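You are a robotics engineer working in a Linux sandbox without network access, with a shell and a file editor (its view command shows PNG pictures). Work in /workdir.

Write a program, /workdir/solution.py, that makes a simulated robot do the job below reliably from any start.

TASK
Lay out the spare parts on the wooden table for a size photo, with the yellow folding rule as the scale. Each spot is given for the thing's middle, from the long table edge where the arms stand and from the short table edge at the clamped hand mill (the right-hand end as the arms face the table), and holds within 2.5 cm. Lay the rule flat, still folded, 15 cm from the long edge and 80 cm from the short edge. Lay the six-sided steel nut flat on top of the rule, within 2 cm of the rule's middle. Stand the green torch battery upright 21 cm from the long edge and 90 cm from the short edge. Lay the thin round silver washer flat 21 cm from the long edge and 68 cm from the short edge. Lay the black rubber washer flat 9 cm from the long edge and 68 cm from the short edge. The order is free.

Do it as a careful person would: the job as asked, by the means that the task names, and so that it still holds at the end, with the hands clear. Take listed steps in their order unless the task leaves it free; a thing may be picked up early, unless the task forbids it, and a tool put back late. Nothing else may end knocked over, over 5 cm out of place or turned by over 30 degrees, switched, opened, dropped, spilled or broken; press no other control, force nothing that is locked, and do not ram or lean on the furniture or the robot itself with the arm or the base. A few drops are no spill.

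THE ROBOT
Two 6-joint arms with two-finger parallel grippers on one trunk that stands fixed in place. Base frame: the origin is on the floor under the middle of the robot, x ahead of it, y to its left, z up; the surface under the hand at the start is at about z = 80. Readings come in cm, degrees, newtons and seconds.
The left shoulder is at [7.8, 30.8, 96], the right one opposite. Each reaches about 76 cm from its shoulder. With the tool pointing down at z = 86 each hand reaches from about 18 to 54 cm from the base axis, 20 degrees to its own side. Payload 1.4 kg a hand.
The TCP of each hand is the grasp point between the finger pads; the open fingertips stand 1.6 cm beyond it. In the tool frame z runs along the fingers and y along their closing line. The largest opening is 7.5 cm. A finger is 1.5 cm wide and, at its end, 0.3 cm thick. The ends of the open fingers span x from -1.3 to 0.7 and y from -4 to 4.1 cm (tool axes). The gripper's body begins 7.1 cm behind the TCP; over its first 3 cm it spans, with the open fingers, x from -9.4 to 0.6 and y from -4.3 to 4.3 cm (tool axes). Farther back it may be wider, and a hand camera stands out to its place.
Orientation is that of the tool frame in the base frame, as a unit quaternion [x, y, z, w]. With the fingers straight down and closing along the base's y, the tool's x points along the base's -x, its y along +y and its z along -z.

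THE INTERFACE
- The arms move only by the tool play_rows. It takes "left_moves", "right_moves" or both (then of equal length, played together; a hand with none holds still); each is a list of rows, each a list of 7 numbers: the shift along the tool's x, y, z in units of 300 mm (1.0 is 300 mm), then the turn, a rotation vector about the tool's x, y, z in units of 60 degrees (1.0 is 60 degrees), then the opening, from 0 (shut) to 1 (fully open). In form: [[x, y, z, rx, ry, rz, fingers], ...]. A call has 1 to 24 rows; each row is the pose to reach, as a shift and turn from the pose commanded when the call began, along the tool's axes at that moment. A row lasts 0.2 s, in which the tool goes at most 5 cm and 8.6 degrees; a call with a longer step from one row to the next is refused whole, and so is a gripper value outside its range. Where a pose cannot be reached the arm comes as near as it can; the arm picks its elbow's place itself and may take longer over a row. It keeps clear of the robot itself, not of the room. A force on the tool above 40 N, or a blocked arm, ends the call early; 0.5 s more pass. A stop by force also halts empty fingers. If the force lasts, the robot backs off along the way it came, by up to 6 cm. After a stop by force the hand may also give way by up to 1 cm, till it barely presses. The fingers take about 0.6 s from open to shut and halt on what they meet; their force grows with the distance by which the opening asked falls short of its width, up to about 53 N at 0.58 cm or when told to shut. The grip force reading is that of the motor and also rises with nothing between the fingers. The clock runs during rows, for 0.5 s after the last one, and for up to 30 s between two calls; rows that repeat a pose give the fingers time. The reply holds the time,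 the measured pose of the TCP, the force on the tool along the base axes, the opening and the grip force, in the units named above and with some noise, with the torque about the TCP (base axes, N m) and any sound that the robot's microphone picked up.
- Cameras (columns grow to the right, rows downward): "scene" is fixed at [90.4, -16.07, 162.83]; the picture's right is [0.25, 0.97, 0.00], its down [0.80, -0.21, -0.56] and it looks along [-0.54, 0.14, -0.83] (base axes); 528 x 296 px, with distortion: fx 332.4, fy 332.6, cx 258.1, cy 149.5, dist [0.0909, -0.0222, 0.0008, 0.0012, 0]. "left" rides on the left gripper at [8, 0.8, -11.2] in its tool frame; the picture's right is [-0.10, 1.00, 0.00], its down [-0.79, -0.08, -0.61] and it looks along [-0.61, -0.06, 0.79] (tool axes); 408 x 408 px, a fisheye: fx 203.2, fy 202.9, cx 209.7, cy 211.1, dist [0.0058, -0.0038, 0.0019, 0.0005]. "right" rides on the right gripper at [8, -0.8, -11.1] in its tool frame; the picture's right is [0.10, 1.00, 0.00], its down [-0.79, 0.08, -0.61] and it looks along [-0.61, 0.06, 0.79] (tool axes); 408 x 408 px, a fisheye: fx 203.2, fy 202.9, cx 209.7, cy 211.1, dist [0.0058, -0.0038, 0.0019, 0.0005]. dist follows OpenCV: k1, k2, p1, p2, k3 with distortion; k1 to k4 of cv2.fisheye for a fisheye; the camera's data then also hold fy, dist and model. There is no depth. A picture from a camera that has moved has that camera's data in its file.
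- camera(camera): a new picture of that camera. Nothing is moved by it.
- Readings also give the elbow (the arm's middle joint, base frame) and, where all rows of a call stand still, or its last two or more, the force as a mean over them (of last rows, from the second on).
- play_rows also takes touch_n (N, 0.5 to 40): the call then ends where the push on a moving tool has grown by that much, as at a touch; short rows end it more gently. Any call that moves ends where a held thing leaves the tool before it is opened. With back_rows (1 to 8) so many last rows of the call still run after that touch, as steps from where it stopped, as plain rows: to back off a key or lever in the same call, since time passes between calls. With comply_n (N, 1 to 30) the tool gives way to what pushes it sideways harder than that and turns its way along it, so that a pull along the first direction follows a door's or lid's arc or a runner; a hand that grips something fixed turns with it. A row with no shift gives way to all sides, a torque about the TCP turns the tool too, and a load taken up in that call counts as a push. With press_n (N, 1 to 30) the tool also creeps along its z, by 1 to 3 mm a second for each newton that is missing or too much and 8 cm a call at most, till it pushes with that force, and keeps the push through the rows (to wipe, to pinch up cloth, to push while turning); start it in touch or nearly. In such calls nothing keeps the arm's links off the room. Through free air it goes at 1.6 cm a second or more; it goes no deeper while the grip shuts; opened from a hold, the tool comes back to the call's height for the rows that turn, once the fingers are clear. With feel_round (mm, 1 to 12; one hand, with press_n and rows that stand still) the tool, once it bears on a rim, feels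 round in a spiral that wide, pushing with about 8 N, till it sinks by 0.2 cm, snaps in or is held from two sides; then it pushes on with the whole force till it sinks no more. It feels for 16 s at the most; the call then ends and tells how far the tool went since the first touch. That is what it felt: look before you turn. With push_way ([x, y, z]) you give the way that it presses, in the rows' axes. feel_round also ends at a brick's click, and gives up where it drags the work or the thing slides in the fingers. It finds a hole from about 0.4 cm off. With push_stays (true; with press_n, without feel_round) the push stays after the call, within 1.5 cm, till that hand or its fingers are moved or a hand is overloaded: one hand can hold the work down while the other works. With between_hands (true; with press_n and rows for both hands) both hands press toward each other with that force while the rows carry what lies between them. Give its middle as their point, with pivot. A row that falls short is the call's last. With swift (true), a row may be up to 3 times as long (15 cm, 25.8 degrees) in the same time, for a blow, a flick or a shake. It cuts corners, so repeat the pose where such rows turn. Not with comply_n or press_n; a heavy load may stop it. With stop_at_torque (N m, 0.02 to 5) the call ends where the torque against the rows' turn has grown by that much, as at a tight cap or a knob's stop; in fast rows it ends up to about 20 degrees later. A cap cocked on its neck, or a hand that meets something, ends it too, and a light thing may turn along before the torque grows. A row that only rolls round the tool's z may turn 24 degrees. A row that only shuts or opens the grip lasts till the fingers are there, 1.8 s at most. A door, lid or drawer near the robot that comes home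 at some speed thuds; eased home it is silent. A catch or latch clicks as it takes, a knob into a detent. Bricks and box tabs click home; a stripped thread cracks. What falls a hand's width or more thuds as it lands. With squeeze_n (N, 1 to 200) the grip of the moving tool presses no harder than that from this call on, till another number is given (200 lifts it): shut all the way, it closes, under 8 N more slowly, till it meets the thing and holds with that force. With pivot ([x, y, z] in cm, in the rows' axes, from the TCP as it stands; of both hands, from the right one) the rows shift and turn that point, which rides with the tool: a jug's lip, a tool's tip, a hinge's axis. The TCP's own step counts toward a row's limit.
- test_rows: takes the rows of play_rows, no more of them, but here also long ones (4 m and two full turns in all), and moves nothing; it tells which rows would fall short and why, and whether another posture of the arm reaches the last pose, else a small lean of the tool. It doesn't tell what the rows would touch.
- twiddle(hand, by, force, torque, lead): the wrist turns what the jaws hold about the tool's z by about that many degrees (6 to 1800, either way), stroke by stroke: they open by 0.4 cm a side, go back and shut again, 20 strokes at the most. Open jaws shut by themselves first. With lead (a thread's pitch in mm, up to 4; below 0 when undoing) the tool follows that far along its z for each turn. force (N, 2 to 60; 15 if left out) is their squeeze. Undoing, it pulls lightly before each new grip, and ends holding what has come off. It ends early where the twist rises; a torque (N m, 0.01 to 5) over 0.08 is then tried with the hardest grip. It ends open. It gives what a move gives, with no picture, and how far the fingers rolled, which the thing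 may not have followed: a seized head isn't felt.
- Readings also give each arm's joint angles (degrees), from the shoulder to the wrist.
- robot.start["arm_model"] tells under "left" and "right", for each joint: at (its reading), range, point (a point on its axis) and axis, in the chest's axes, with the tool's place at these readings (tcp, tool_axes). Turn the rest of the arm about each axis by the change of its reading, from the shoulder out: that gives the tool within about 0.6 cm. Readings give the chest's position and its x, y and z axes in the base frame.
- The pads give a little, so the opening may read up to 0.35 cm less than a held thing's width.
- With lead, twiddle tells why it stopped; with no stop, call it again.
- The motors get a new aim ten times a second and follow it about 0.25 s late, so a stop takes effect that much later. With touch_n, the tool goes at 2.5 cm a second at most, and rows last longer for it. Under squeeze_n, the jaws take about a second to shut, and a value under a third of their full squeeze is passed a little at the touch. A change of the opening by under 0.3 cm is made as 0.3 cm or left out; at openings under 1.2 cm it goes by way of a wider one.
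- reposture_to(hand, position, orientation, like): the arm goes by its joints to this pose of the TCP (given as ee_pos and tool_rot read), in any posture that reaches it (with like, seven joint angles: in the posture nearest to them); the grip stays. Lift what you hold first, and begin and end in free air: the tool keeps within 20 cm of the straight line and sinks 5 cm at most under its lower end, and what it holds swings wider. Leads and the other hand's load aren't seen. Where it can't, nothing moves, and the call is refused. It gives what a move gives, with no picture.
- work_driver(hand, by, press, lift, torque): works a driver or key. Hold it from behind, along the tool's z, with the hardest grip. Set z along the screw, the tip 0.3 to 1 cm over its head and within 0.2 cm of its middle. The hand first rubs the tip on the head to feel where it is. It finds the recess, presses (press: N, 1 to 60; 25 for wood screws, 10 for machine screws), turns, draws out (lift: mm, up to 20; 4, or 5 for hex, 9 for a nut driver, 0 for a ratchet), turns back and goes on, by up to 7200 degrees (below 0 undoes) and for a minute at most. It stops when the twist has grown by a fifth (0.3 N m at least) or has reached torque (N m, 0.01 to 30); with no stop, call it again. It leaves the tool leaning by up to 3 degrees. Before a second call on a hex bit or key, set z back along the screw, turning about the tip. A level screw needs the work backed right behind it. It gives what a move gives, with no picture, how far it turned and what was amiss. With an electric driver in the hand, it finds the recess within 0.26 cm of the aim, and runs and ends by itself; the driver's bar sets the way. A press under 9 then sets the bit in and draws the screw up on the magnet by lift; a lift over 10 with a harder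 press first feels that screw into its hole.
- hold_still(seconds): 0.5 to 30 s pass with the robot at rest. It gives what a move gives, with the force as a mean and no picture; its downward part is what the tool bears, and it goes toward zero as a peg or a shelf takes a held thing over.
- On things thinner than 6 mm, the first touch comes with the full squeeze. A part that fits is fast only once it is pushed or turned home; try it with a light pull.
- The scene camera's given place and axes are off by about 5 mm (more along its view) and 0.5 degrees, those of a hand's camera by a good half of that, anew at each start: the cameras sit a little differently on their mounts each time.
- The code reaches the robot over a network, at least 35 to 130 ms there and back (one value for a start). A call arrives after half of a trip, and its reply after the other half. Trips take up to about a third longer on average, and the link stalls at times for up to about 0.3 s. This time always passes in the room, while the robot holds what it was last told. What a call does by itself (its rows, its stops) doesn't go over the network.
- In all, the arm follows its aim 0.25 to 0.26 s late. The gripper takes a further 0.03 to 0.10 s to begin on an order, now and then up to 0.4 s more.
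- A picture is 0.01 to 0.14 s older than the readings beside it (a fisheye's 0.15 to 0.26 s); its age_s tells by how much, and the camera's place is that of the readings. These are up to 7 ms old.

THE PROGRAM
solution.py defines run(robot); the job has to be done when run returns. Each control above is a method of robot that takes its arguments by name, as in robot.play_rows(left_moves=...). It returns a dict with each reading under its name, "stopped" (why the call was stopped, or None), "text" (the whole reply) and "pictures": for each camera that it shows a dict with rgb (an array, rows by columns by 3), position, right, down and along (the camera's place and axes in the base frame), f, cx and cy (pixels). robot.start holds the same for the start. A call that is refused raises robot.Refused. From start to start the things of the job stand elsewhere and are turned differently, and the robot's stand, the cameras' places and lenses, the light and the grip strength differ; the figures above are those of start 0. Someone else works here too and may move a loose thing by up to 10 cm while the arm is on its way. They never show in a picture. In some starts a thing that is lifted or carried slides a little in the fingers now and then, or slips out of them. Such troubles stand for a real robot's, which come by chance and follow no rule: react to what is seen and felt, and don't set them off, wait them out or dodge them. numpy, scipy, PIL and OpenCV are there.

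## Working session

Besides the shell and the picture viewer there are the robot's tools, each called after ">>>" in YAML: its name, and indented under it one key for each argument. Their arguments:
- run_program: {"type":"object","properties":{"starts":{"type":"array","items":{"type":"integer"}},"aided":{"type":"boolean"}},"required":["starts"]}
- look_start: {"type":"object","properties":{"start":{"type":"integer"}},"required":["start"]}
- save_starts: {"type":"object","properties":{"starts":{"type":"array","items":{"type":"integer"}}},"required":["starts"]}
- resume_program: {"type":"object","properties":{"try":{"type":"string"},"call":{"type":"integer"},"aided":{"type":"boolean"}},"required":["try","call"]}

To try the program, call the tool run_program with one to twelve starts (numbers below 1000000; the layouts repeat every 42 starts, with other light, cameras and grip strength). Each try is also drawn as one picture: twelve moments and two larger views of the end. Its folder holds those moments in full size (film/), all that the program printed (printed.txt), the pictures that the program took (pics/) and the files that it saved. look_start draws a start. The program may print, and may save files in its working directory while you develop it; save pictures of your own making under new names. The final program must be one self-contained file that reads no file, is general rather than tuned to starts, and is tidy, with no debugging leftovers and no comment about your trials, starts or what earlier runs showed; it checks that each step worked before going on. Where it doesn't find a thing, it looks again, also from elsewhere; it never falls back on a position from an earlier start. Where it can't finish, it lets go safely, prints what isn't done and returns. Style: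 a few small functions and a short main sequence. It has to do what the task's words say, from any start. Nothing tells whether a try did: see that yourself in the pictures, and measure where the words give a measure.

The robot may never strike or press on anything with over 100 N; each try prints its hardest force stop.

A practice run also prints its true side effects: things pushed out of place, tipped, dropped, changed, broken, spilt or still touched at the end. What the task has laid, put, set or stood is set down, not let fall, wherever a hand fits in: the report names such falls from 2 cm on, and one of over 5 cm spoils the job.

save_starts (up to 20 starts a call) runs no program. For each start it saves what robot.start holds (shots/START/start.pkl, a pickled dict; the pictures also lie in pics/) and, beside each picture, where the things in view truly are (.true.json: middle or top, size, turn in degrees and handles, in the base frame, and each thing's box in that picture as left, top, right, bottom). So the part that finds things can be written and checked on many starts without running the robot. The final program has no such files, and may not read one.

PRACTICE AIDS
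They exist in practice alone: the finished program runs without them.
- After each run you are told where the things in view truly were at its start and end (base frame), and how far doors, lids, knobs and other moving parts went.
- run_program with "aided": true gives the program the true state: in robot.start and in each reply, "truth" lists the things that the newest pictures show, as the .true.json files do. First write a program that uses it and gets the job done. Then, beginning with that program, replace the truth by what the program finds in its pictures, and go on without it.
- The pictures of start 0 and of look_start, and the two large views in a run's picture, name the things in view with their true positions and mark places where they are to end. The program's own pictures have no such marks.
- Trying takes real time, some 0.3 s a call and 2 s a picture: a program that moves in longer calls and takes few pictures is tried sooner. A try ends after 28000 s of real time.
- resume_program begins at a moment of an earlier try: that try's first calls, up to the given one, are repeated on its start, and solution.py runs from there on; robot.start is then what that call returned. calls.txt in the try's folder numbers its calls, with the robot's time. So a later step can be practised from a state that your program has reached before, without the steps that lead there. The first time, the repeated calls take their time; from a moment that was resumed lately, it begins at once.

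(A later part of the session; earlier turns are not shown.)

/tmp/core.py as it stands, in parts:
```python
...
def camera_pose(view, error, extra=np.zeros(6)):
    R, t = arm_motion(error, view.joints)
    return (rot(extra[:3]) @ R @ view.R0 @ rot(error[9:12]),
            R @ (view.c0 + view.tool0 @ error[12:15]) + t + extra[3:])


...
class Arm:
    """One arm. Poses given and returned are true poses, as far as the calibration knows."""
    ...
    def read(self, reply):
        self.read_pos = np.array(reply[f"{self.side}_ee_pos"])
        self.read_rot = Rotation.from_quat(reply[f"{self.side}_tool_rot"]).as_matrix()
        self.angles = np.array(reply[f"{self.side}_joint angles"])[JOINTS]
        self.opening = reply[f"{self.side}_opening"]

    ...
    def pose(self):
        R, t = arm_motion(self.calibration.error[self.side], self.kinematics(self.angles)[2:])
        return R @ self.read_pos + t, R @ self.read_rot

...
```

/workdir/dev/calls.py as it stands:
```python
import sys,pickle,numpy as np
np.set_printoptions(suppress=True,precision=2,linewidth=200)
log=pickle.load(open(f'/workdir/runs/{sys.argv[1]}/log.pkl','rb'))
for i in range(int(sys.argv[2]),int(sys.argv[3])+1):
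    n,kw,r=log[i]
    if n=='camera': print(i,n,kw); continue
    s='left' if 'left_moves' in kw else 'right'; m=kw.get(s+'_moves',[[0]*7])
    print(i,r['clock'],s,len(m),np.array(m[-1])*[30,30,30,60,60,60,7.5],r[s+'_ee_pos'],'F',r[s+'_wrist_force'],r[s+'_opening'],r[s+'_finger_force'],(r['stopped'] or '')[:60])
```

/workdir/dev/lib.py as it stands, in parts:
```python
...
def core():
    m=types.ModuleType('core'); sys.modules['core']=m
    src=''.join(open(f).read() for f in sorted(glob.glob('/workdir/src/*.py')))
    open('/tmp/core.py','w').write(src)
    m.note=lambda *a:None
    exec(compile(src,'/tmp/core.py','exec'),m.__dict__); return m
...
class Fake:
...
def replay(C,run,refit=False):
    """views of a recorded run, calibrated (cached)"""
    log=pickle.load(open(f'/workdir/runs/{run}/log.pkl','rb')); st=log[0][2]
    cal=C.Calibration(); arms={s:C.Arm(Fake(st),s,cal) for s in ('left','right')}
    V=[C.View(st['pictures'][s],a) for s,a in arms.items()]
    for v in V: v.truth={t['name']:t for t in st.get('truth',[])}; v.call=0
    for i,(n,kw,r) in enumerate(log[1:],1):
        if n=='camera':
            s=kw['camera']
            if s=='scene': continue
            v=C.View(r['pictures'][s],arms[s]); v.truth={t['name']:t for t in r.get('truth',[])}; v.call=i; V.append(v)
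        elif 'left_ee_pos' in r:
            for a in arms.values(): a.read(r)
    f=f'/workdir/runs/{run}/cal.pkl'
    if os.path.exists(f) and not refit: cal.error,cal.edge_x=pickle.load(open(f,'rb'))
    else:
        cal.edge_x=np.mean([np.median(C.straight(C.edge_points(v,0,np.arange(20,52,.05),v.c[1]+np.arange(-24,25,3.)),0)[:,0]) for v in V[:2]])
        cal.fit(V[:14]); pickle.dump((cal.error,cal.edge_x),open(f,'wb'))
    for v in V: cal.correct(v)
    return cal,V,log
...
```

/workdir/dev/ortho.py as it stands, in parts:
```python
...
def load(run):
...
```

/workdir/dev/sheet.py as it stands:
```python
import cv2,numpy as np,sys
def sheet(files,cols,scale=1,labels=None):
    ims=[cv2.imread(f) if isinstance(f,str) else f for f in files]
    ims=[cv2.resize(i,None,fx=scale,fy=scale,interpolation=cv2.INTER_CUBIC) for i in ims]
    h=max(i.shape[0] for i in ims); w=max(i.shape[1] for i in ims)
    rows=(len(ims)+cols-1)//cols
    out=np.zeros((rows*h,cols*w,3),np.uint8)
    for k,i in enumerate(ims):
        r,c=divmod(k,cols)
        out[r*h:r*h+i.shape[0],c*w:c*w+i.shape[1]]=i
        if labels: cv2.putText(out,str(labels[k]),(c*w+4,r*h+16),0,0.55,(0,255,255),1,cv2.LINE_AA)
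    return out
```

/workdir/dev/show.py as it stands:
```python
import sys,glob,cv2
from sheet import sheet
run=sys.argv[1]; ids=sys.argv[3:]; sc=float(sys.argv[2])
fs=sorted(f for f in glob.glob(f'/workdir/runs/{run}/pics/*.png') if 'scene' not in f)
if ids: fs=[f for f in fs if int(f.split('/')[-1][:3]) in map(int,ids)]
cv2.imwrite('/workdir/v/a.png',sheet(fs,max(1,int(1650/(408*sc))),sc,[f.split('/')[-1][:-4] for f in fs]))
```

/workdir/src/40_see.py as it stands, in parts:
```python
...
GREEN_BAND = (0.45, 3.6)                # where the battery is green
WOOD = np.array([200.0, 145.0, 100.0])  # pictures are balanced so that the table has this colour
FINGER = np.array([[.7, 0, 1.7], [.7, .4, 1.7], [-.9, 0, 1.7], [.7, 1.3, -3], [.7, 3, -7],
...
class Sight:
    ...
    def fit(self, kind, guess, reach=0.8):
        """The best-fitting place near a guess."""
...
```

```bash
cd /workdir/dev && python calls.py 009_start11 72 112; python show.py 009_start11 1 74 81 87 98 105 111; ls ../runs/009_start11/pics | head -80 | tr '\n' ' '
```

```text
72 camera {'camera': 'left'}
73 108.0 left 3 [ 1.47 -0.1   3.08  0.14  0.01  0.24  4.3 ] [54.68, 12.64, 85.24] F [-2.1, -0.4, 2.2] 4.3 0.0 
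74 camera {'camera': 'left'}
75 109.1 left 2 [ 0.75 -0.12  1.44 -0.03  0.   -0.09  4.3 ] [54.65, 12.5, 83.69] F [-1.8, 1.8, 1.6] 4.3 0.0 
76 110.1 left 2 [ 0.36  0.02  0.75  0.   -0.   -0.    4.3 ] [54.75, 12.44, 82.86] F [0.4, 1.3, 1.4] 4.3 0.1 
77 111.1 left 2 [ 0.25  0.01  0.36 -0.   -0.    0.    4.3 ] [54.79, 12.47, 82.56] F [-1.2, 0.2, 3.4] 4.3 0.0 
78 113.0 left 2 [0. 0. 0. 0. 0. 0. 0.] [54.76, 12.33, 82.52] F [-2.8, 1.3, 2.8] 1.53 36.0 
79 114.8 left 3 [-1.82  0.12 -1.87 -0.    0.    0.    0.  ] [54.86, 12.33, 83.85] F [0.1, -0.8, -0.4] 1.49 33.8 
80 117.0 left 8 [ -5.72 -13.9    4.27 -13.23   0.61 -27.45   0.  ] [54.09, -3.2, 83.98] F [-6.0, 4.3, -0.1] 1.51 33.9 
81 camera {'camera': 'left'}
82 117.8 left 1 [ 0.17  0.03  0.48 -0.   -0.    0.    0.  ] [54.16, -3.22, 83.75] F [-7.7, 5.7, 1.7] 1.51 34.3 
83 118.8 left 2 [ 0.39 -0.12  0.89  0.    0.   -0.    0.  ] [54.35, -3.56, 83.76] F [-9.7, 7.2, 1.2] 1.51 34.0 
84 120.0 left 3 [ 0.49  0.22  0.68 -0.01 -0.    0.    0.  ] [54.5, -3.53, 83.72] F [7.4, -5.2, 7.8] 1.49 32.8 
85 121.1 left 2 [0.  0.  0.  0.  0.  0.  4.3] [54.46, -3.49, 82.83] F [-1.8, 0.9, 3.3] 4.28 0.1 
86 123.1 left 6 [-2.8   0.02 -5.82  0.5  -0.97 -0.01  4.3 ] [53.71, -2.96, 86.89] F [9.3, -7.7, 0.5] 4.28 0.0 
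87 camera {'camera': 'left'}
88 124.2 left 2 [-1.1   0.48 -3.78 -0.52  0.58  0.25  4.3 ] [52.56, -2.27, 90.14] F [-4.0, 3.8, -3.3] 4.28 0.1 
89 127.2 left 12 [ 16.37  35.87 -21.42  -2.67  26.87   0.15   4.3 ] [28.06, 34.29, 99.68] F [3.0, 1.0, 2.1] 4.28 0.0 
90 130.2 right 12 [-30.66  32.18   6.48  -8.13 -35.99 -26.54   7.5 ] [57.34, -1.2, 92.3] F [4.2, 2.5, 2.0] 7.5 0.0 
91 camera {'camera': 'right'}
92 131.3 right 2 [ 1.9  -0.03 -1.57 -0.   -0.    0.    7.5 ] [55.15, -2.53, 91.1] F [6.2, 4.1, 1.5] 7.5 0.0 
93 camera {'camera': 'right'}
94 134.7 right 11 [ 28.07 -14.58 -28.53   8.14  36.    26.54   7.5 ] [28.07, -34.2, 99.49] F [-0.8, -0.4, 0.4] 7.5 0.1 
95 136.4 left 6 [-18.23  -6.62   8.63   1.69 -29.83   3.62   6.6 ] [46.78, 27.6, 92.52] F [-2.9, 0.4, 0.1] 6.59 0.0 
96 camera {'camera': 'left'}
97 137.8 left 3 [ 1.35 -0.35  3.19  0.04  0.01 -0.02  6.6 ] [47.69, 27.16, 89.48] F [0.4, 1.2, 2.4] 6.59 0.0 
98 camera {'camera': 'left'}
99 139.3 left 4 [ 2.28  0.04  3.08  0.    0.   -0.    6.6 ] [47.46, 27.15, 85.61] F [0.5, 0.7, 2.3] 6.59 0.1 
100 140.2 left 2 [ 0.35  0.02  0.62 -0.   -0.    0.    6.6 ] [47.45, 27.16, 84.81] F [0.2, 0.0, 1.6] 6.59 0.0 
101 141.0 left 1 [ 0.14 -0.    0.34  0.    0.   -0.    6.6 ] [47.56, 27.18, 84.49] F [-2.7, 0.3, 1.7] 6.59 0.0 
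102 143.7 left 2 [0. 0. 0. 0. 0. 0. 0.] [47.36, 27.23, 84.19] F [-0.2, 0.8, 0.8] 3.09 34.0 
103 144.9 left 2 [-1.36  0.03 -1.34 -0.01 -0.    0.    0.  ] [47.07, 27.27, 84.86] F [4.6, -0.9, -3.1] 3.09 33.8 
104 147.9 left 12 [-11.77 -19.2    8.25  10.6    0.28  15.71   0.  ] [60.82, 7.4, 86.09] F [-13.2, 5.6, -2.2] 3.13 30.0 
105 camera {'camera': 'left'}
106 148.8 left 1 [ 0.42  0.01  0.32  0.    0.   -0.    0.  ] [60.93, 7.35, 86.13] F [7.8, -1.8, 2.8] 3.13 30.0 
107 150.2 left 2 [ 0.72 -0.25  0.79  0.02  0.01 -0.01  0.  ] [61.21, 7.16, 86.07] F [6.0, -1.8, 4.4] 3.11 34.0 
108 151.4 left 3 [ 0.84 -0.18  0.34  0.01  0.   -0.01  0.  ] [61.17, 7.16, 86.04] F [6.4, -1.6, 6.1] 3.11 33.7 
109 153.0 left 2 [0.  0.  0.  0.  0.  0.  6.6] [61.22, 7.24, 86.23] F [2.1, -0.1, 1.1] 6.61 0.1 
110 155.4 left 9 [-5.69  0.56 -8.04 -0.73 -3.19 -0.41  6.6 ] [59.69, 7.72, 92.3] F [5.6, -2.2, -0.2] 6.61 0.0 
111 camera {'camera': 'left'}
112 158.6 left 11 [ 28.14  12.56 -29.17  -8.03  32.45 -20.95   6.6 ] [27.15, 34.34, 97.3] F [3.0, 0.1, 2.5] 6.61 0.0 
000_left.json 000_left.png 000_right.json 000_right.png 000_scene.json 000_scene.png 003_right.json 003_right.png 006_right.json 006_right.png 008_right.json 008_right.png 010_right.json 010_right.png 013_right.json 013_right.png 015_right.json 015_right.png 017_right.json 017_right.png 021_left.json 021_left.png 023_left.json 023_left.png 026_left.json 026_left.png 028_left.json 028_left.png 030_left.json 030_left.png 035_right.json 035_right.png 037_right.json 037_right.png 047_right.json 047_right.png 055_right.json 055_right.png 060_right.json 060_right.png 062_right.json 062_right.png 071_right.json 071_right.png 079_right.json 079_right.png 085_left.json 085_left.png 087_left.json 087_left.png 096_left.json 096_left.png 102_left.json 102_left.png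 108_right.json 108_right.png 110_right.json 110_right.png 113_left.json 113_left.png 116_left.json 116_left.png 124_left.json 124_left.png 130_left.json 130_left.png 135_right.json 135_right.png 137_right.json 137_right.png 145_right.json 145_right.png 153_right.json 153_right.png 156_right.json 156_right.png 158_right.json 158_right.png 160_right.json 160_right.png 
```

```bash
cd /workdir/dev && cat sheet.py && cat > show.py <<'EOF'
"""show.py RUN SCALE call ids (indices in log.pkl); optional crop=x0,y0,x1,y1"""
import sys,cv2,pickle,numpy as np
run=sys.argv[1]; sc=float(sys.argv[2]); crop=[a for a in sys.argv[3:] if a.startswith('crop=')]
ids=[int(a) for a in sys.argv[3:] if not a.startswith('crop=')]
log=pickle.load(open(f'/workdir/runs/{run}/log.pkl','rb'))
ims=[]
for i,(n,kw,r) in enumerate(log):
    if n=='camera' and (not ids or i in ids):
        im=r['pictures'][kw['camera']]['rgb'][...,::-1]
        if crop:
            x0,y0,x1,y1=map(int,crop[0][5:].split(',')); im=im[y0:y1,x0:x1]
        im=cv2.resize(im,None,fx=sc,fy=sc,interpolation=cv2.INTER_CUBIC)
        cv2.putText(im,f'{i} {kw["camera"]}',(4,16),0,.5,(255,255,255),1); ims.append(im)
n=max(1,1650//ims[0].shape[1]); ims+=[ims[0]*0]*(-len(ims)%n if len(ims)>n else 0)
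cv2.imwrite('/workdir/v/a.png',np.vstack([np.hstack(ims[i:i+n]) for i in range(0,len(ims),n)]))
EOF
python show.py 009_start11 1.8 74 81 87 98 105 111 crop=60,60,360,330
```

```text
import cv2,numpy as np,sys
def sheet(files,cols,scale=1,labels=None):
    ims=[cv2.imread(f) if isinstance(f,str) else f for f in files]
    ims=[cv2.resize(i,None,fx=scale,fy=scale,interpolation=cv2.INTER_CUBIC) for i in ims]
    h=max(i.shape[0] for i in ims); w=max(i.shape[1] for i in ims)
    rows=(len(ims)+cols-1)//cols
    out=np.zeros((rows*h,cols*w,3),np.uint8)
    for k,i in enumerate(ims):
        r,c=divmod(k,cols)
        out[r*h:r*h+i.shape[0],c*w:c*w+i.shape[1]]=i
        if labels: cv2.putText(out,str(labels[k]),(c*w+4,r*h+16),0,0.55,(0,255,255),1,cv2.LINE_AA)
    return out
```

View /workdir/v/a.png

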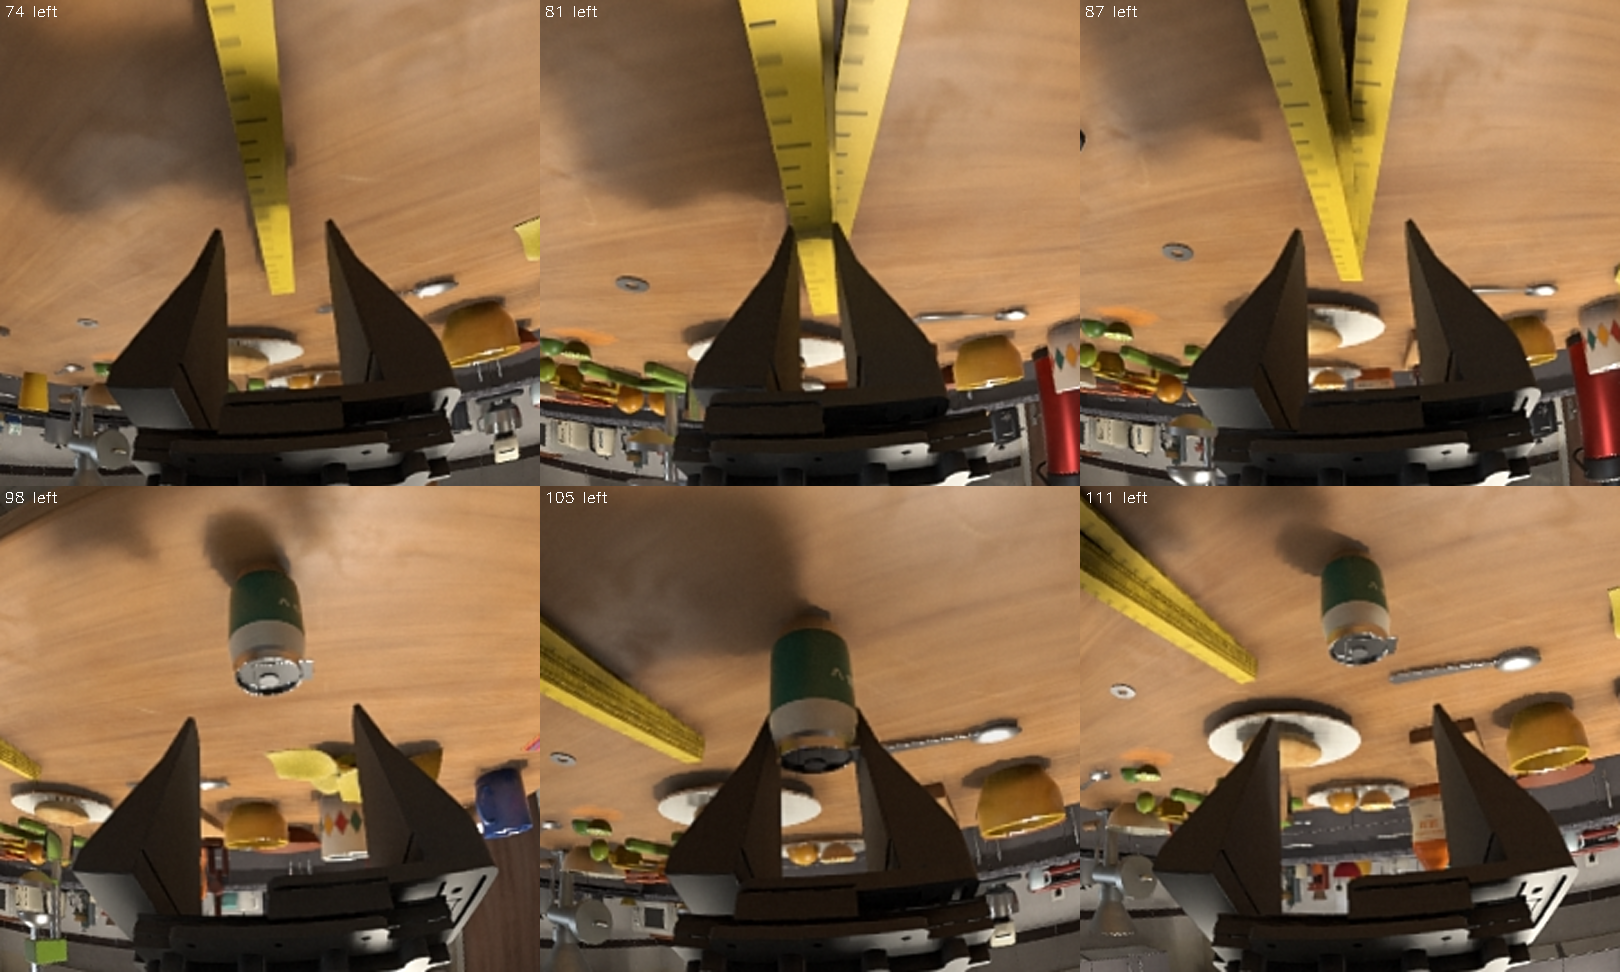

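```bash
cd /workdir/dev && cat gt.py | head -140; python - <<'EOF'
import pickle
log=pickle.load(open('/workdir/runs/009_start11/log.pkl','rb'))
for t in log[74][2]['truth']: print(t)
EOF
```

```text
from ortho import *
from kin import Kin,J
from scipy.optimize import least_squares
from scipy import ndimage as ndi
import sys
def rays(p,uv):
    uv=np.asarray(uv,float); x=(uv[...,0]-p['cx'])/p['f']; y=(uv[...,1]-p['cy'])/p['fy']; rd=np.hypot(x,y)+1e-12; th=rd.copy(); d=p['dist']
    for _ in range(5):
        t2=th*th; th=rd/(1+t2*(d[0]+t2*(d[1]+t2*(d[2]+t2*d[3]))))
    return np.stack([np.sin(th)*x/rd,np.sin(th)*y/rd,np.cos(th)],-1)
def hit(r,R,c,z=80):
    d=r@R.T; return c+d*((z-c[2])/d[...,2])[...,None]
def blob(p,R,c,P,rad,win):
    res=.06
    o=ortho(p,R,c,P[0]-win,P[0]+win,P[1]-win,P[1]+win,res,z=P[2]).astype(np.float32)
    s=(o[...,2]+5)/(o[...,0]+5); s=cv2.GaussianBlur(s,(0,0),1)
    k=np.percentile(s,35); m=ndi.binary_fill_holes(s>k+.4*(0.95-k))
    lab,n=ndi.label(m); best=None
    for i in range(1,n+1):
        I=np.argwhere(lab==i); a=len(I)*res*res
        if I.min()==0 or I.max()>=len(m)-1: continue
        ev=np.linalg.eigvalsh(np.cov(I.T)) if len(I)>9 else [0,1]
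        if not .75<a/(np.pi*rad*rad)<1.9 or ev[0]/ev[1]<.4: continue
        q=np.r_[P[:2]-win+I.mean(0)*res,P[2]]
        if best is None or np.linalg.norm(q-P)<np.linalg.norm(best-P): best=q
    return None if best is None else (best-c)@R/np.linalg.norm(best-c)
def edge(p,R,c,ex,ey,win):
    res=.05; o=ortho(p,R,c,ex-win,ex+win,ey-75,ey+75,res).astype(np.float32)
    out=[]
    for j in range(0,o.shape[1]-40,60):
        s=o[:,j:j+20].mean(1); 
        if s.min()<8: continue
        g=ndi.gaussian_filter1d(s[:,0],2,order=1); i=np.argmax(g)
        if 10<i<len(g)-10 and g[i]>1.5 and s[i+8,0]>1.3*s[i+8,2] and s[i+8,0]>110:
            i=i+.5*(g[i-1]-g[i+1])/(g[i-1]-2*g[i]+g[i+1])
            q=np.array([ex-win+i*res,ey-75+(j+9.5)*res,80]); 
            if np.linalg.norm(q-c)<50: out.append((q-c)@R/np.linalg.norm(q-c))
    return np.array(out).reshape(-1,3)
RES=.2
def band(p,R,c,box):
    a,b,v=wood(p['rgb'])
    m=((a>0.15)&(a<0.55)&(b>0.1)&(b<0.75)&(v>50)&(b<1.8*a)).astype(np.uint8); m[262:]=0
    m=cv2.erode(m,np.ones((9,9))).astype(np.float32)
    l=np.log(p['rgb'].astype(np.float32).mean(2)+10)
    o=ortho(p,R,c,*box,RES/2,img=l); w=(ortho(p,R,c,*box,RES/2,img=m)>.99).astype(np.float32)
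    X,Y=np.meshgrid(np.arange(box[0],box[1],RES/2),np.arange(box[2],box[3],RES/2),indexing='ij')
    d2=(X-c[0])**2+(Y-c[1])**2+(c[2]-80)**2; w*=(d2/(c[2]-80)/203<.4)&(X>box[0]+1)
    G=lambda s:cv2.GaussianBlur(o*w,(0,0),s)/(cv2.GaussianBlur(w,(0,0),s)+1e-4)
    return (np.clip(G(1.5)-G(6),-.03,.03)*w)[::2,::2],w[::2,::2]
def match(A,B,rng):
    (a,wa),(b,wb)=A,B; out=[]; h,w=12,20; r=int(rng/RES)
    for i in range(h+r,a.shape[0]-h-r,h*3//2):
        for j in range(w+r,a.shape[1]-w-r,w*3//2):
            if wa[i-h:i+h,j-w:j+w].mean()<.85 or wb[i-h:i+h,j-w:j+w].mean()<.85: continue
            n=cv2.matchTemplate(b[i-h-r:i+h+r,j-w-r:j+w+r],a[i-h:i+h,j-w:j+w],cv2.TM_CCOEFF_NORMED)
            u,v=np.unravel_index(n.argmax(),n.shape)
            if n[u,v]<.55 or min(u,v)==0 or max(u,v)==2*r: continue
            k=n[u-1:u+2,v-1:v+2]; g=np.array([k[2,1]-k[0,1],k[1,2]-k[1,0]])/2
            xy=(k[2,2]+k[0,0]-k[0,2]-k[2,0])/4
            H=-np.array([[k[2,1]+k[0,1]-2*k[1,1],xy],[xy,k[1,2]+k[1,0]-2*k[1,1]]])
            if np.linalg.eigvalsh(H)[0]<=1e-3: continue
            d=np.linalg.solve(H,g)+[u-r,v-r]
            out.append((np.array([i,j])*RES,(np.array([i,j])+d)*RES,np.linalg.cholesky(H/(1.02-n[u,v])).T*5/RES))
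    return out
def solve(run,st,side):
    L,S=load(run); S=[s for s in S if s['side']==side]; T=truth(st)
    for s in S: s['R0']=axes(s['pic']); s['c0']=np.array(s['pic']['position']); s['x']=np.zeros(6)
    pose=lambda s,x:(Rot.from_rotvec(x[:3]).as_matrix()@s['R0'],s['c0']+x[3:])
    ex=T['work table']['centre'][0]-42.5; ey=T['work table']['centre'][1]
    lm=[(np.array(T[n]['centre'])+[0,0,.0],r) for n,r in [('steel washer',1.2),('tap washer',.9),('large nut',1.0)]]
    box=(ex,ex+34,-60,30) if side=='right' else (ex,ex+34,-25,60)
    for it in range(5):
        for s in S:
            R,c=pose(s,s['x']); s['lm']=[]
            for P,r in lm:
                if np.linalg.norm(P-c)>45 or ((P-c)@R)[2]<0: continue
                b=blob(s['pic'],R,c,P,r,5 if it==0 else 2.6)
                if b is not None: s['lm'].append((P,b))
            s['ed']=edge(s['pic'],R,c,ex,ey,3.5 if it==0 else 1.2)
            if it>0: s['band']=band(s['pic'],R,c,box)
        M=[]
        if it>0:
          for i,a in enumerate(S):
            for j,b in enumerate(S[:i]):
                m=match(a['band'],b['band'],1.0 if it<3 else .6)
                if len(m)<3: continue
                (Ra,ca),(Rb,cb)=pose(a,a['x']),pose(b,b['x'])
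                f=lambda k,R,c:(np.c_[np.array([q[k] for q in m])+[box[0],box[2]],np.full(len(m),80)]-c)@R
                M.append((i,j,f(0,Ra,ca),f(1,Rb,cb),np.array([q[2] for q in m])))
        def blocks(X):
            P=[pose(s,x) for s,x in zip(S,X)]; out=[]
            for i,s in enumerate(S):
                R,c=P[i]; r=[np.cross((Q-c)@R/np.linalg.norm(Q-c),b)*203/.7 for Q,b in s['lm']]
                if len(s['ed']):
                    n=np.cross([0,1,0],np.array([ex,0,80])-c); r.append(s['ed']@R.T@n/np.linalg.norm(n)*203/.7)
                out.append(((i,),np.concatenate(r) if r else np.zeros(0),True))
                out.append(((i,),(X[i]-Xm)/np.array([.02]*3+[.7]*3)*(1 if it>0 else 3),False))
            for i,j,a,b,W in M:
                d=(hit(a,*P[i])-hit(b,*P[j]))[:,:2]; out.append(((i,j),np.einsum('nij,nj->ni',W,d).ravel()*.5,True))
            return out
        X=np.array([s['x'] for s in S])
        for k in range(12):
            Xm=X.mean(0)*(.9 if it==0 else 1); B=blocks(X); n=len(S); H=np.zeros((6*n,6*n)); g=np.zeros(6*n)
            Jb=[{} for _ in B]
            nb=int(np.ceil(np.log2(n)))
            for i in range(n):
              pass
            P=[pose(s,x) for s,x in zip(S,X)]
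            def jac(f,i):
                r0=f(*P[i]); return np.stack([(f(*pose(S[i],X[i]+1e-5*np.eye(6)[q]))-r0)/1e-5 for q in range(6)],-1)
            bi=0
            for i,s in enumerate(S):
                def f(R,c):
                    r=[np.cross((Q-c)@R/np.linalg.norm(Q-c),b)*203/.7 for Q,b in s['lm']]
                    if len(s['ed']):
                        n_=np.cross([0,1,0],np.array([ex,0,80])-c); r.append(s['ed']@R.T@n_/np.linalg.norm(n_)*203/.7)
                    return np.concatenate(r) if r else np.zeros(0)
                Jb[bi]={i:jac(f,i)}; Jb[bi+1]={i:np.diag(1/np.array([.02]*3+[.7]*3))*(1 if it>0 else 3)}; bi+=2
            for i,j,a,b,W in M:
                Jb[bi]={i:jac(lambda R,c:np.einsum('nij,nj->ni',W,hit(a,R,c)[:,:2]).ravel()*.5,i),j:-jac(lambda R,c:np.einsum('nij,nj->ni',W,hit(b,R,c)[:,:2]).ravel()*.5,j)}; bi+=1
            for (ids,r,rob),Js in zip(B,Jb):
                w=1/(1+(r/(2 if it>0 or k>6 else 10))**2) if rob else np.ones(len(r))
                for i in Js:
                    g[6*i:6*i+6]+=Js[i].T@(w*r)
                    for j in Js: H[6*i:6*i+6,6*j:6*j+6]+=Js[i].T@(w[:,None]*Js[j])
            X=X-np.linalg.solve(H,g).reshape(-1,6)
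            if it>0 and k>=3: break
        for s,x in zip(S,X): s['x']=x
        B=blocks(X); C=np.sqrt(np.diag(np.linalg.inv(H))).reshape(-1,6)
        print(it,'lm',sum(len(s['lm']) for s in S),'pairs',len(M),sum(len(m[2]) for m in M),'med lm',np.median(np.abs(np.concatenate([b[1] for b in B[:2*n:2]]))).round(2),'med m',np.median(np.abs(np.concatenate([b[1] for b in B[2*n:]]))).round(2) if M else 0,flush=True)
    for s,c in zip(S,C): s['R'],s['c']=pose(s,s['x']); s['sd']=c; s.pop('band',0)
    pickle.dump((L[0][1],S),open(f'/workdir/dev/gt_{run}_{side}.pkl','wb'))
if __name__=='__main__': solve(sys.argv[1],int(sys.argv[2]),sys.argv[3])
{'name': 'folding rule', 'centre': [55.0, 13.0, 80.1], 'size': [22.0, 1.6, 0.3], 'yaw': 150.0, 'tilt': 0, 'foot_top_z': [80.0, 80.3]}
{'name': 'work table', 'centre': [82.5, -3.0, 40.0], 'size': [160.0, 85.0, 80.0], 'yaw': 90.0, 'tilt': 0, 'foot_top_z': [0.0, 80.0]}
{'name': 'large nut', 'centre': [55.4, -27.8, 80.4], 'size': [2.0, 1.7, 0.8], 'yaw': 33.0, 'tilt': 0, 'foot_top_z': [80.0, 80.8]}
{'name': 'torch battery', 'centre': [47.0, 27.4, 83.0], 'size': [3.3, 3.1, 6.1], 'yaw': 176.0, 'tilt': 0, 'foot_top_z': [80.0, 86.1]}
{'name': 'steel washer', 'centre': [61.6, -15.0, 80.1], 'size': [2.4, 2.3, 0.2], 'yaw': 125.0, 'tilt': 0, 'foot_top_z': [80.0, 80.2]}
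{'name': 'tap washer', 'centre': [49.2, -14.9, 80.2], 'size': [1.8, 1.7, 0.4], 'yaw': 115.0, 'tilt': 0, 'foot_top_z': [80.0, 80.4]}
{'name': 'last rule leg', 'centre': [55.0, 13.0, 81.5], 'moves': 'turns', 'axis': [0.0, 0.0, 1.0], 'pivot': [46.3, 18.0, 81.4], 'now': 0.0, 'shut_open': [0.0, 180.0]}
{'name': 'fourth rule leg', 'centre': [55.0, 13.0, 81.2], 'moves': 'turns', 'axis': [0.0, 0.0, 1.0], 'pivot': [63.7, 8.0, 81.0], 'now': 0.0, 'shut_open': [0.0, 180.0]}
{'name': 'third rule leg', 'centre': [55.0, 13.0, 80.8], 'moves': 'turns', 'axis': [0.0, 0.0, 1.0], 'pivot': [46.3, 18.0, 80.7], 'now': -0.0, 'shut_open': [0.0, 180.0]}
{'name': 'second rule leg', 'centre': [55.0, 13.0, 80.5], 'moves': 'turns', 'axis': [0.0, 0.0, 1.0], 'pivot': [63.7, 8.0, 80.3], 'now': -0.0, 'shut_open': [0.0, 180.0]}
{'name': 'teaspoon', 'centre': [75.0, 12.0, 80.3], 'size': [2.2, 13.5, 0.7], 'yaw': 170.0, 'tilt': 0, 'foot_top_z': [80.0, 80.7]}
{'name': 'yellow dishcloth', 'centre': [73.3, 33.9, 81.9], 'corners': [[72.3, 43.8, 80.1], [69.0, 23.9, 80.1], [78.4, 29.7, 82.0], [72.3, 43.8, 80.1]], 'top_z': 87.2, 'own_corners': [[69.0, 23.9, 80.1], [76.6, 33.8, 80.1], [72.3, 43.8, 80.1], [78.2, 32.0, 83.5]], 'lies_open': 0.37}
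{'name': 'flat bread roll', 'centre': [78.9, -9.3, 82.3], 'corners': [[74.5, -10.9, 82.4], [81.1, -13.1, 82.3], [83.1, -7.2, 82.3], [76.1, -5.9, 82.9]], 'top_z': 84.0}
{'name': 'bread plate', 'centre': [79.0, -9.0, 80.9], 'size': [17.3, 17.3, 1.8], 'yaw': 90.0, 'tilt': 0, 'foot_top_z': [80.0, 81.8]}
{'name': 'sugar bowl', 'centre': [91.0, 19.0, 83.0], 'size': [10.0, 9.5, 6.0], 'yaw': 90.0, 'tilt': 0, 'foot_top_z': [80.0, 86.0]}
{'name': 'mug', 'centre': [89.0, 34.7, 84.6], 'size': [11.1, 7.9, 9.2], 'yaw': 90.0, 'tilt': 0, 'foot_top_z': [80.0, 89.2]}
```

```bash
cd /workdir/dev && python show.py 009_start3 1.35 118 125 136 143 crop=60,60,360,330 && cp ../v/a.png ../v/b.png && python show.py 009_start9 1.35 73 80 91 98 crop=60,60,360,330 && cp ../v/a.png ../v/c.png && python show.py 009_start11 1.35 74 81 98 105 crop=60,60,360,330 && python -c "
import cv2,numpy as np
cv2.imwrite('/workdir/v/a.png',np.vstack([cv2.imread(f'/workdir/v/{n}.png') for n in 'bca']))"; grep -A14 "TRANSFER.*\(rule\|battery\)" ../runs/009_start9/notes.txt | cut -c1-150
```

```text
TRANSFER 67 folding rule left take [49.92 18.04] -29 lean 12 8.7 put [50.03  1.88] 0 7.5
confirm 71 folding rule [(array([49.72, 17.94]), 150, 2.23)] 
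confirm 73 folding rule [(array([49.7 , 17.99]), 150, 2.42)] 
  lower 1.2 [-0.07  0.01  1.  ] lag [0.22 0.08 0.48] 
  lower 0.45 [-0.02 -0.01  0.5 ] lag [0.2  0.08 0.54] 
  lower 0 [ 0.05 -0.02  0.09] lag [0.25 0.06 0.63] 
  gripped 1.57 [-0.04 -0.    0.01]
  lifted 1.3 1 1.57 
  carried 1.57 [0.08 0.04 0.34] 
  lower 1.2 [-0.06  0.09  1.13] lag [-0.06  0.09  0.33] 
  lower 0.45 [0.07 0.05 0.7 ] lag [0.01 0.14 0.58] 
  lower -0.1 [ 0.27 -0.15  0.17] lag [ 0.28 -0.01  0.85] 
confirm 86 folding rule [(array([50.35,  1.67]), 180, 2.17)] 
TRANSFER 87 battery left take [44.5  36.13] 9 lean 18 9.0 put [56.03 11.88] -20 4.9
confirm 89 battery [(array([44.45, 35.72]), 0, 0.96)] 
confirm 91 battery [(array([44.51, 35.63]), 0, 1.57)] 
  lower 1.2 [0.05 0.06 1.28] lag [0.16 0.26 0.51] 
  lower 0.45 [-0.08 -0.04  0.38] lag [0.08 0.22 0.44] 
  lower 0 [ 0.02 -0.01  0.04] lag [0.1  0.21 0.48] 
  gripped 3.09 [-0.05 -0.    0.02]
  lifted 1.3 1 3.09 
  carried 3.09 [-0.12  0.18 -0.09] 
  lower 1.2 [-0.16  0.23  0.83] lag [-0.16  0.23  0.3 ] 
  lower 0.45 [-0.11  0.13  0.16] lag [-0.27  0.36  0.3 ] 
  lower -0.1 [ 0.19 -0.04  0.08] lag [-0.08  0.32  0.48] 
confirm 104 battery [(array([56.45, 11.86]), 0, 1.82)] 
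TRANSFER 105 steel nut right take [ 44.24 -19.23] 23 lean 20 4.8 put [50.35  1.67] 21 5.0
confirm 108 steel nut [(array([ 44.17, -19.2 ]), -8, 1.69)] [ 2.55  3.77  4.63  2.05  1.09 -3.64  4.98  0.63]
```

View /workdir/v/a.png

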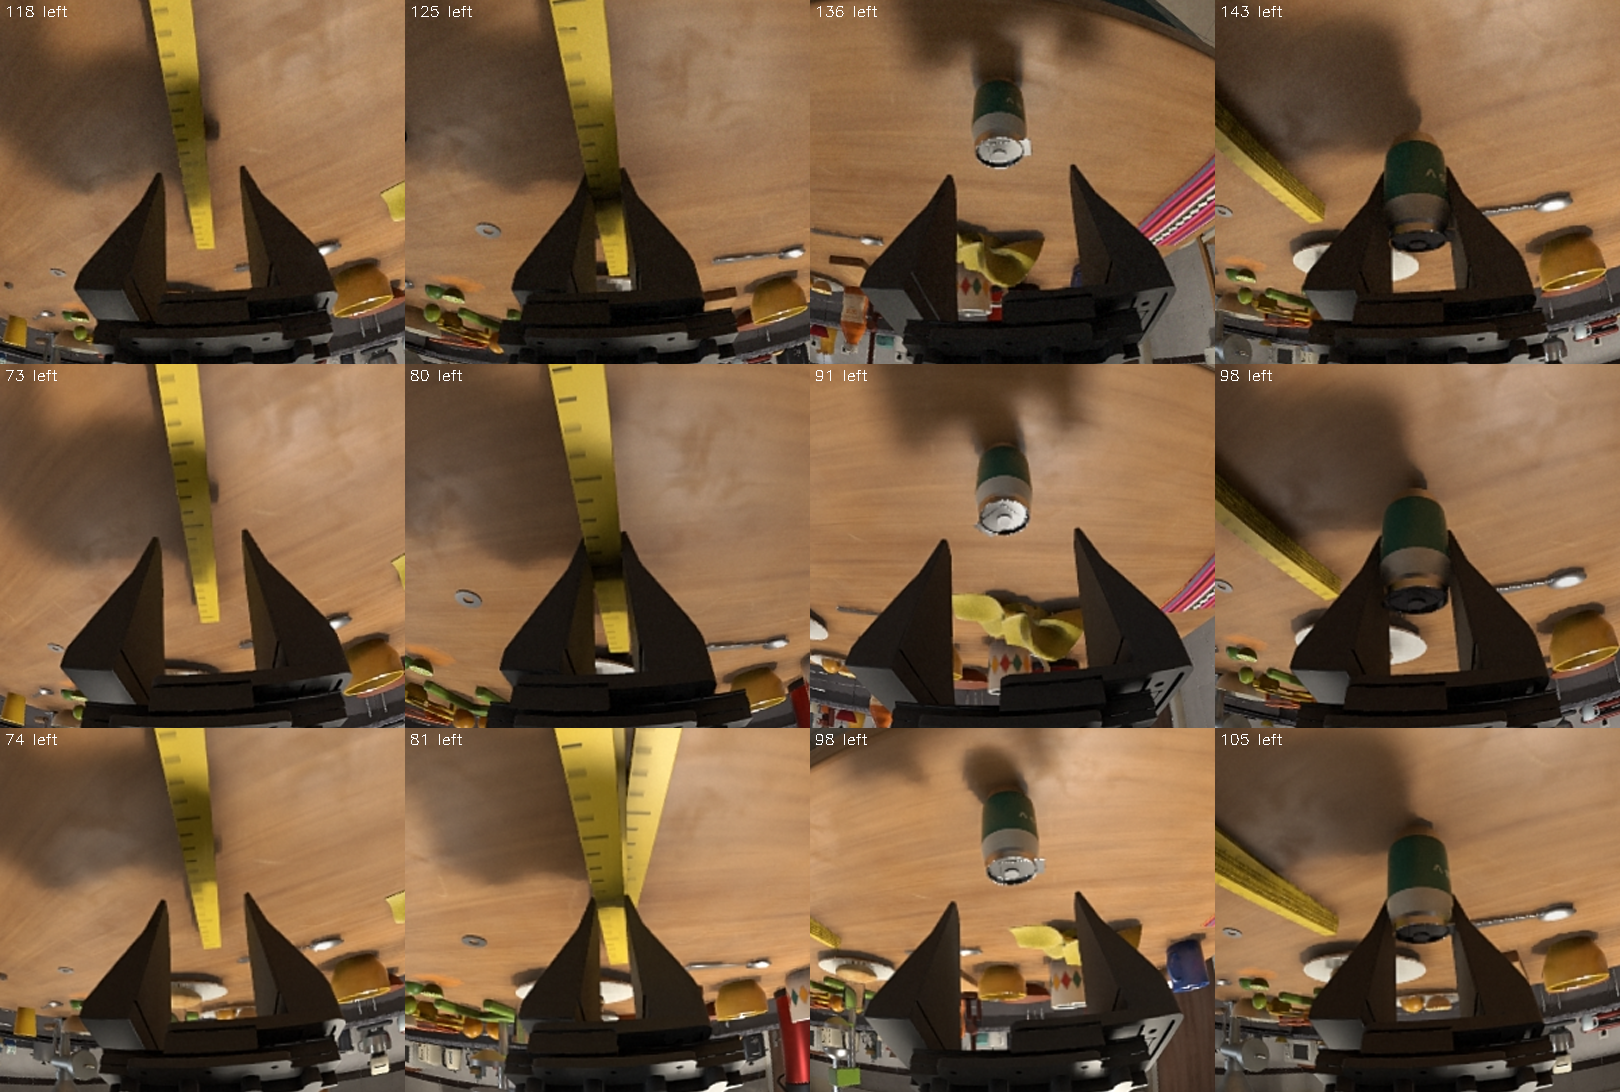

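```bash
cd /workdir/dev && cat > t_refit.py <<'EOF'
from lib import *
C=core(); run=sys.argv[1]; calls=list(map(int,sys.argv[2:]))
cal,V,log=replay(C,run)
def tcp(i):
    n,kw,r=log[i]; s='left' if 'left_moves' in kw else 'right'
    a=C.Arm(Fake(log[0][2]),s,cal); a.read(r); p,R=a.pose(); return s,p+R@(C.TIP_CORNER*[1,0,1])
print(cal.error,cal.edge_x)
a=[tcp(i) for i in calls]
old={v.call:v.c.copy() for v in V}
cal.fit(V)
print(cal.error,cal.edge_x,cal.matched)
for i,(s,p) in zip(calls,a): print(i,s,p,tcp(i)[1])
for v in V: print(v.call,v.side,old[v.call],v.c-old[v.call], v.c-C.camera_pose(v,cal.error[v.side])[1])
EOF
time python t_refit.py 009_start11 35 57 78 84 102 108
```

```text
{'left': array([ 0.38,  0.62, -0.26,  3.63,  1.09,  0.14,  1.45, -0.17,  0.31, -0.02,  0.14,  0.11,  0.07, -0.09, -0.3 ]), 'right': array([-0.78,  0.52, -0.22, -0.03, -2.51,  1.24,  0.05, -0.11,  0.45, -0.24, -0.1 , -0.14,  0.34, -0.13,  0.37])} 40.2459233772674
{'left': array([ 0.45,  0.64,  0.46,  3.38,  0.84, -0.04,  1.61,  0.17,  0.62, -0.44,  0.33,  0.11,  0.13, -0.13, -0.15]), 'right': array([-0.67,  0.6 , -0.41,  0.17, -2.28,  1.33,  0.08, -0.29,  0.28, -0.27,  0.  , -0.08,  0.31, -0.16,  0.4 ])} 40.28205053260854 {'left': 538, 'right': 660}
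35 right [ 45.07 -11.15  80.28] [ 45.09 -11.31  80.12]
57 right [ 55.34 -20.4   80.14] [ 55.37 -20.55  79.97]
78 left [55.01 12.49 80.2 ] [54.81 12.82 80.15]
84 left [54.93 -2.87 81.45] [54.83 -2.51 81.37]
102 left [47.68 27.17 81.95] [47.45 27.42 81.92]
108 left [61.62  7.33 83.57] [61.5   7.64 83.47]
0 left [ 20.22 -18.4  113.05] [ 0.42 63.05  0.72] [0.03 0.02 0.03]
0 right [ 20.22 -18.4  113.05] [ 0.08 -0.18 -0.16] [ 0.02 -0.    0.01]
3 right [ 33.12 -44.46 109.24] [ 0.13 -0.13 -0.1 ] [0.06 0.03 0.06]
5 right [ 35.37 -37.5  104.25] [ 0.07 -0.14 -0.16] [-0.    0.03  0.01]
7 right [ 40.98 -36.95 102.41] [ 0.08 -0.16 -0.12] [ 0.01 -0.02  0.04]
9 right [ 48.66 -31.28  98.58] [ 0.03 -0.19 -0.09] [-0.03 -0.07  0.07]
11 right [ 36.71 -27.79 101.41] [ 0.12 -0.11 -0.16] [ 0.05  0.03 -0.01]
13 right [ 44.33 -20.13 101.21] [ 0.02 -0.18 -0.1 ] [-0.03 -0.06  0.05]
15 right [ 34.36  -7.02 105.87] [-0.01 -0.14 -0.27] [-0.03  0.02 -0.07]
18 left [ 40.66  35.43 107.35] [ 0.03  0.25 -0.22] [-0.06 -0.02 -0.14]
20 left [ 47.16  27.79 101.12] [ 0.01  0.21 -0.07] [-0.06 -0.07  0.05]
22 left [ 37.81  18.44 105.71] [0.16 0.25 0.  ] [ 0.16 -0.03  0.04]
24 left [ 42.42  16.19 102.62] [0.04 0.34 0.03] [-0.01  0.02  0.13]
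26 left [ 36.67  11.08 106.24] [ 0.07  0.22 -0.03] [ 0.01 -0.13  0.05]
30 right [ 38.36 -15.39  97.29] [ 0.1  -0.09 -0.15] [0.05 0.04 0.01]
32 right [ 38.3  -15.37  93.87] [ 0.11 -0.09 -0.29] [ 0.06  0.03 -0.13]
40 right [ 41.44 -18.26  94.01] [ 0.08 -0.01 -0.25] [ 0.03  0.11 -0.08]
47 right [ 42.28 -19.14  96.47] [ 0.08 -0.16 -0.1 ] [ 0.04 -0.03  0.07]
51 right [ 43.44 -23.67  93.07] [ 0.06 -0.11 -0.14] [-0.02  0.02  0.02]
53 right [ 43.51 -23.66  89.69] [ 0.06 -0.12 -0.08] [-0.01  0.01  0.08]
60 right [ 49.58 -18.97  90.  ] [ 0.13 -0.11 -0.16] [0.09 0.01 0.01]
67 right [ 49.26 -19.52  91.07] [ 0.1  -0.15 -0.23] [ 0.05 -0.03 -0.07]
72 left [43.66 19.73 94.31] [-0.02  0.33 -0.09] [ 0.03 -0.    0.05]
74 left [44.08 19.65 90.84] [ 0.    0.33 -0.16] [ 0.08 -0.01 -0.03]
81 left [41.62 -1.85 89.65] [ 0.02  0.59 -0.13] [ 0.03  0.21 -0.  ]
87 left [41.28 -1.68 92.55] [-0.06  0.45 -0.24] [-0.07  0.09 -0.11]
91 right [46.48 -8.39 96.34] [-0.07 -0.19 -0.22] [-0.1  -0.07 -0.06]
93 right [44.38 -9.67 95.51] [ 0.01 -0.1  -0.23] [-0.03  0.01 -0.07]
96 left [34.12 28.91 97.81] [-0.13  0.31 -0.18] [-0.08  0.02 -0.05]
98 left [34.97 28.5  94.69] [-0.13  0.36 -0.11] [-0.05  0.06  0.  ]
105 left [49.2  12.92 91.17] [ 0.01  0.38 -0.12] [0.01 0.06 0.03]
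111 left [47.7  13.28 96.15] [-0.02  0.12 -0.25] [-0.05 -0.2  -0.1 ]
115 right [ 42.76 -28.45  93.51] [ 0.03 -0.24 -0.08] [-0.05 -0.1   0.08]
117 right [ 42.84 -28.86  90.15] [ 0.08 -0.15 -0.05] [-0.01 -0.01  0.11]
124 right [43.45 -6.45 91.6 ] [ 0.04 -0.17 -0.2 ] [ 0.01 -0.04 -0.03]
131 right [43.71 -6.47 93.54] [ 0.03 -0.11 -0.21] [ 0.    0.02 -0.03]
134 right [ 42.99 -17.94  97.66] [-0.02 -0.11 -0.14] [-0.07  0.01  0.01]
136 right [ 50.24 -18.59  96.18] [-0.01 -0.06 -0.2 ] [-0.05  0.06 -0.03]
138 right [46.86 -8.21 96.63] [-0.02 -0.11 -0.22] [-0.04 -0.   -0.06]
141 left [49.55 13.07 96.43] [ 0.06  0.31 -0.09] [0.02 0.   0.07]
real	2m4.094s
user	2m9.876s
sys	0m1.315s
```

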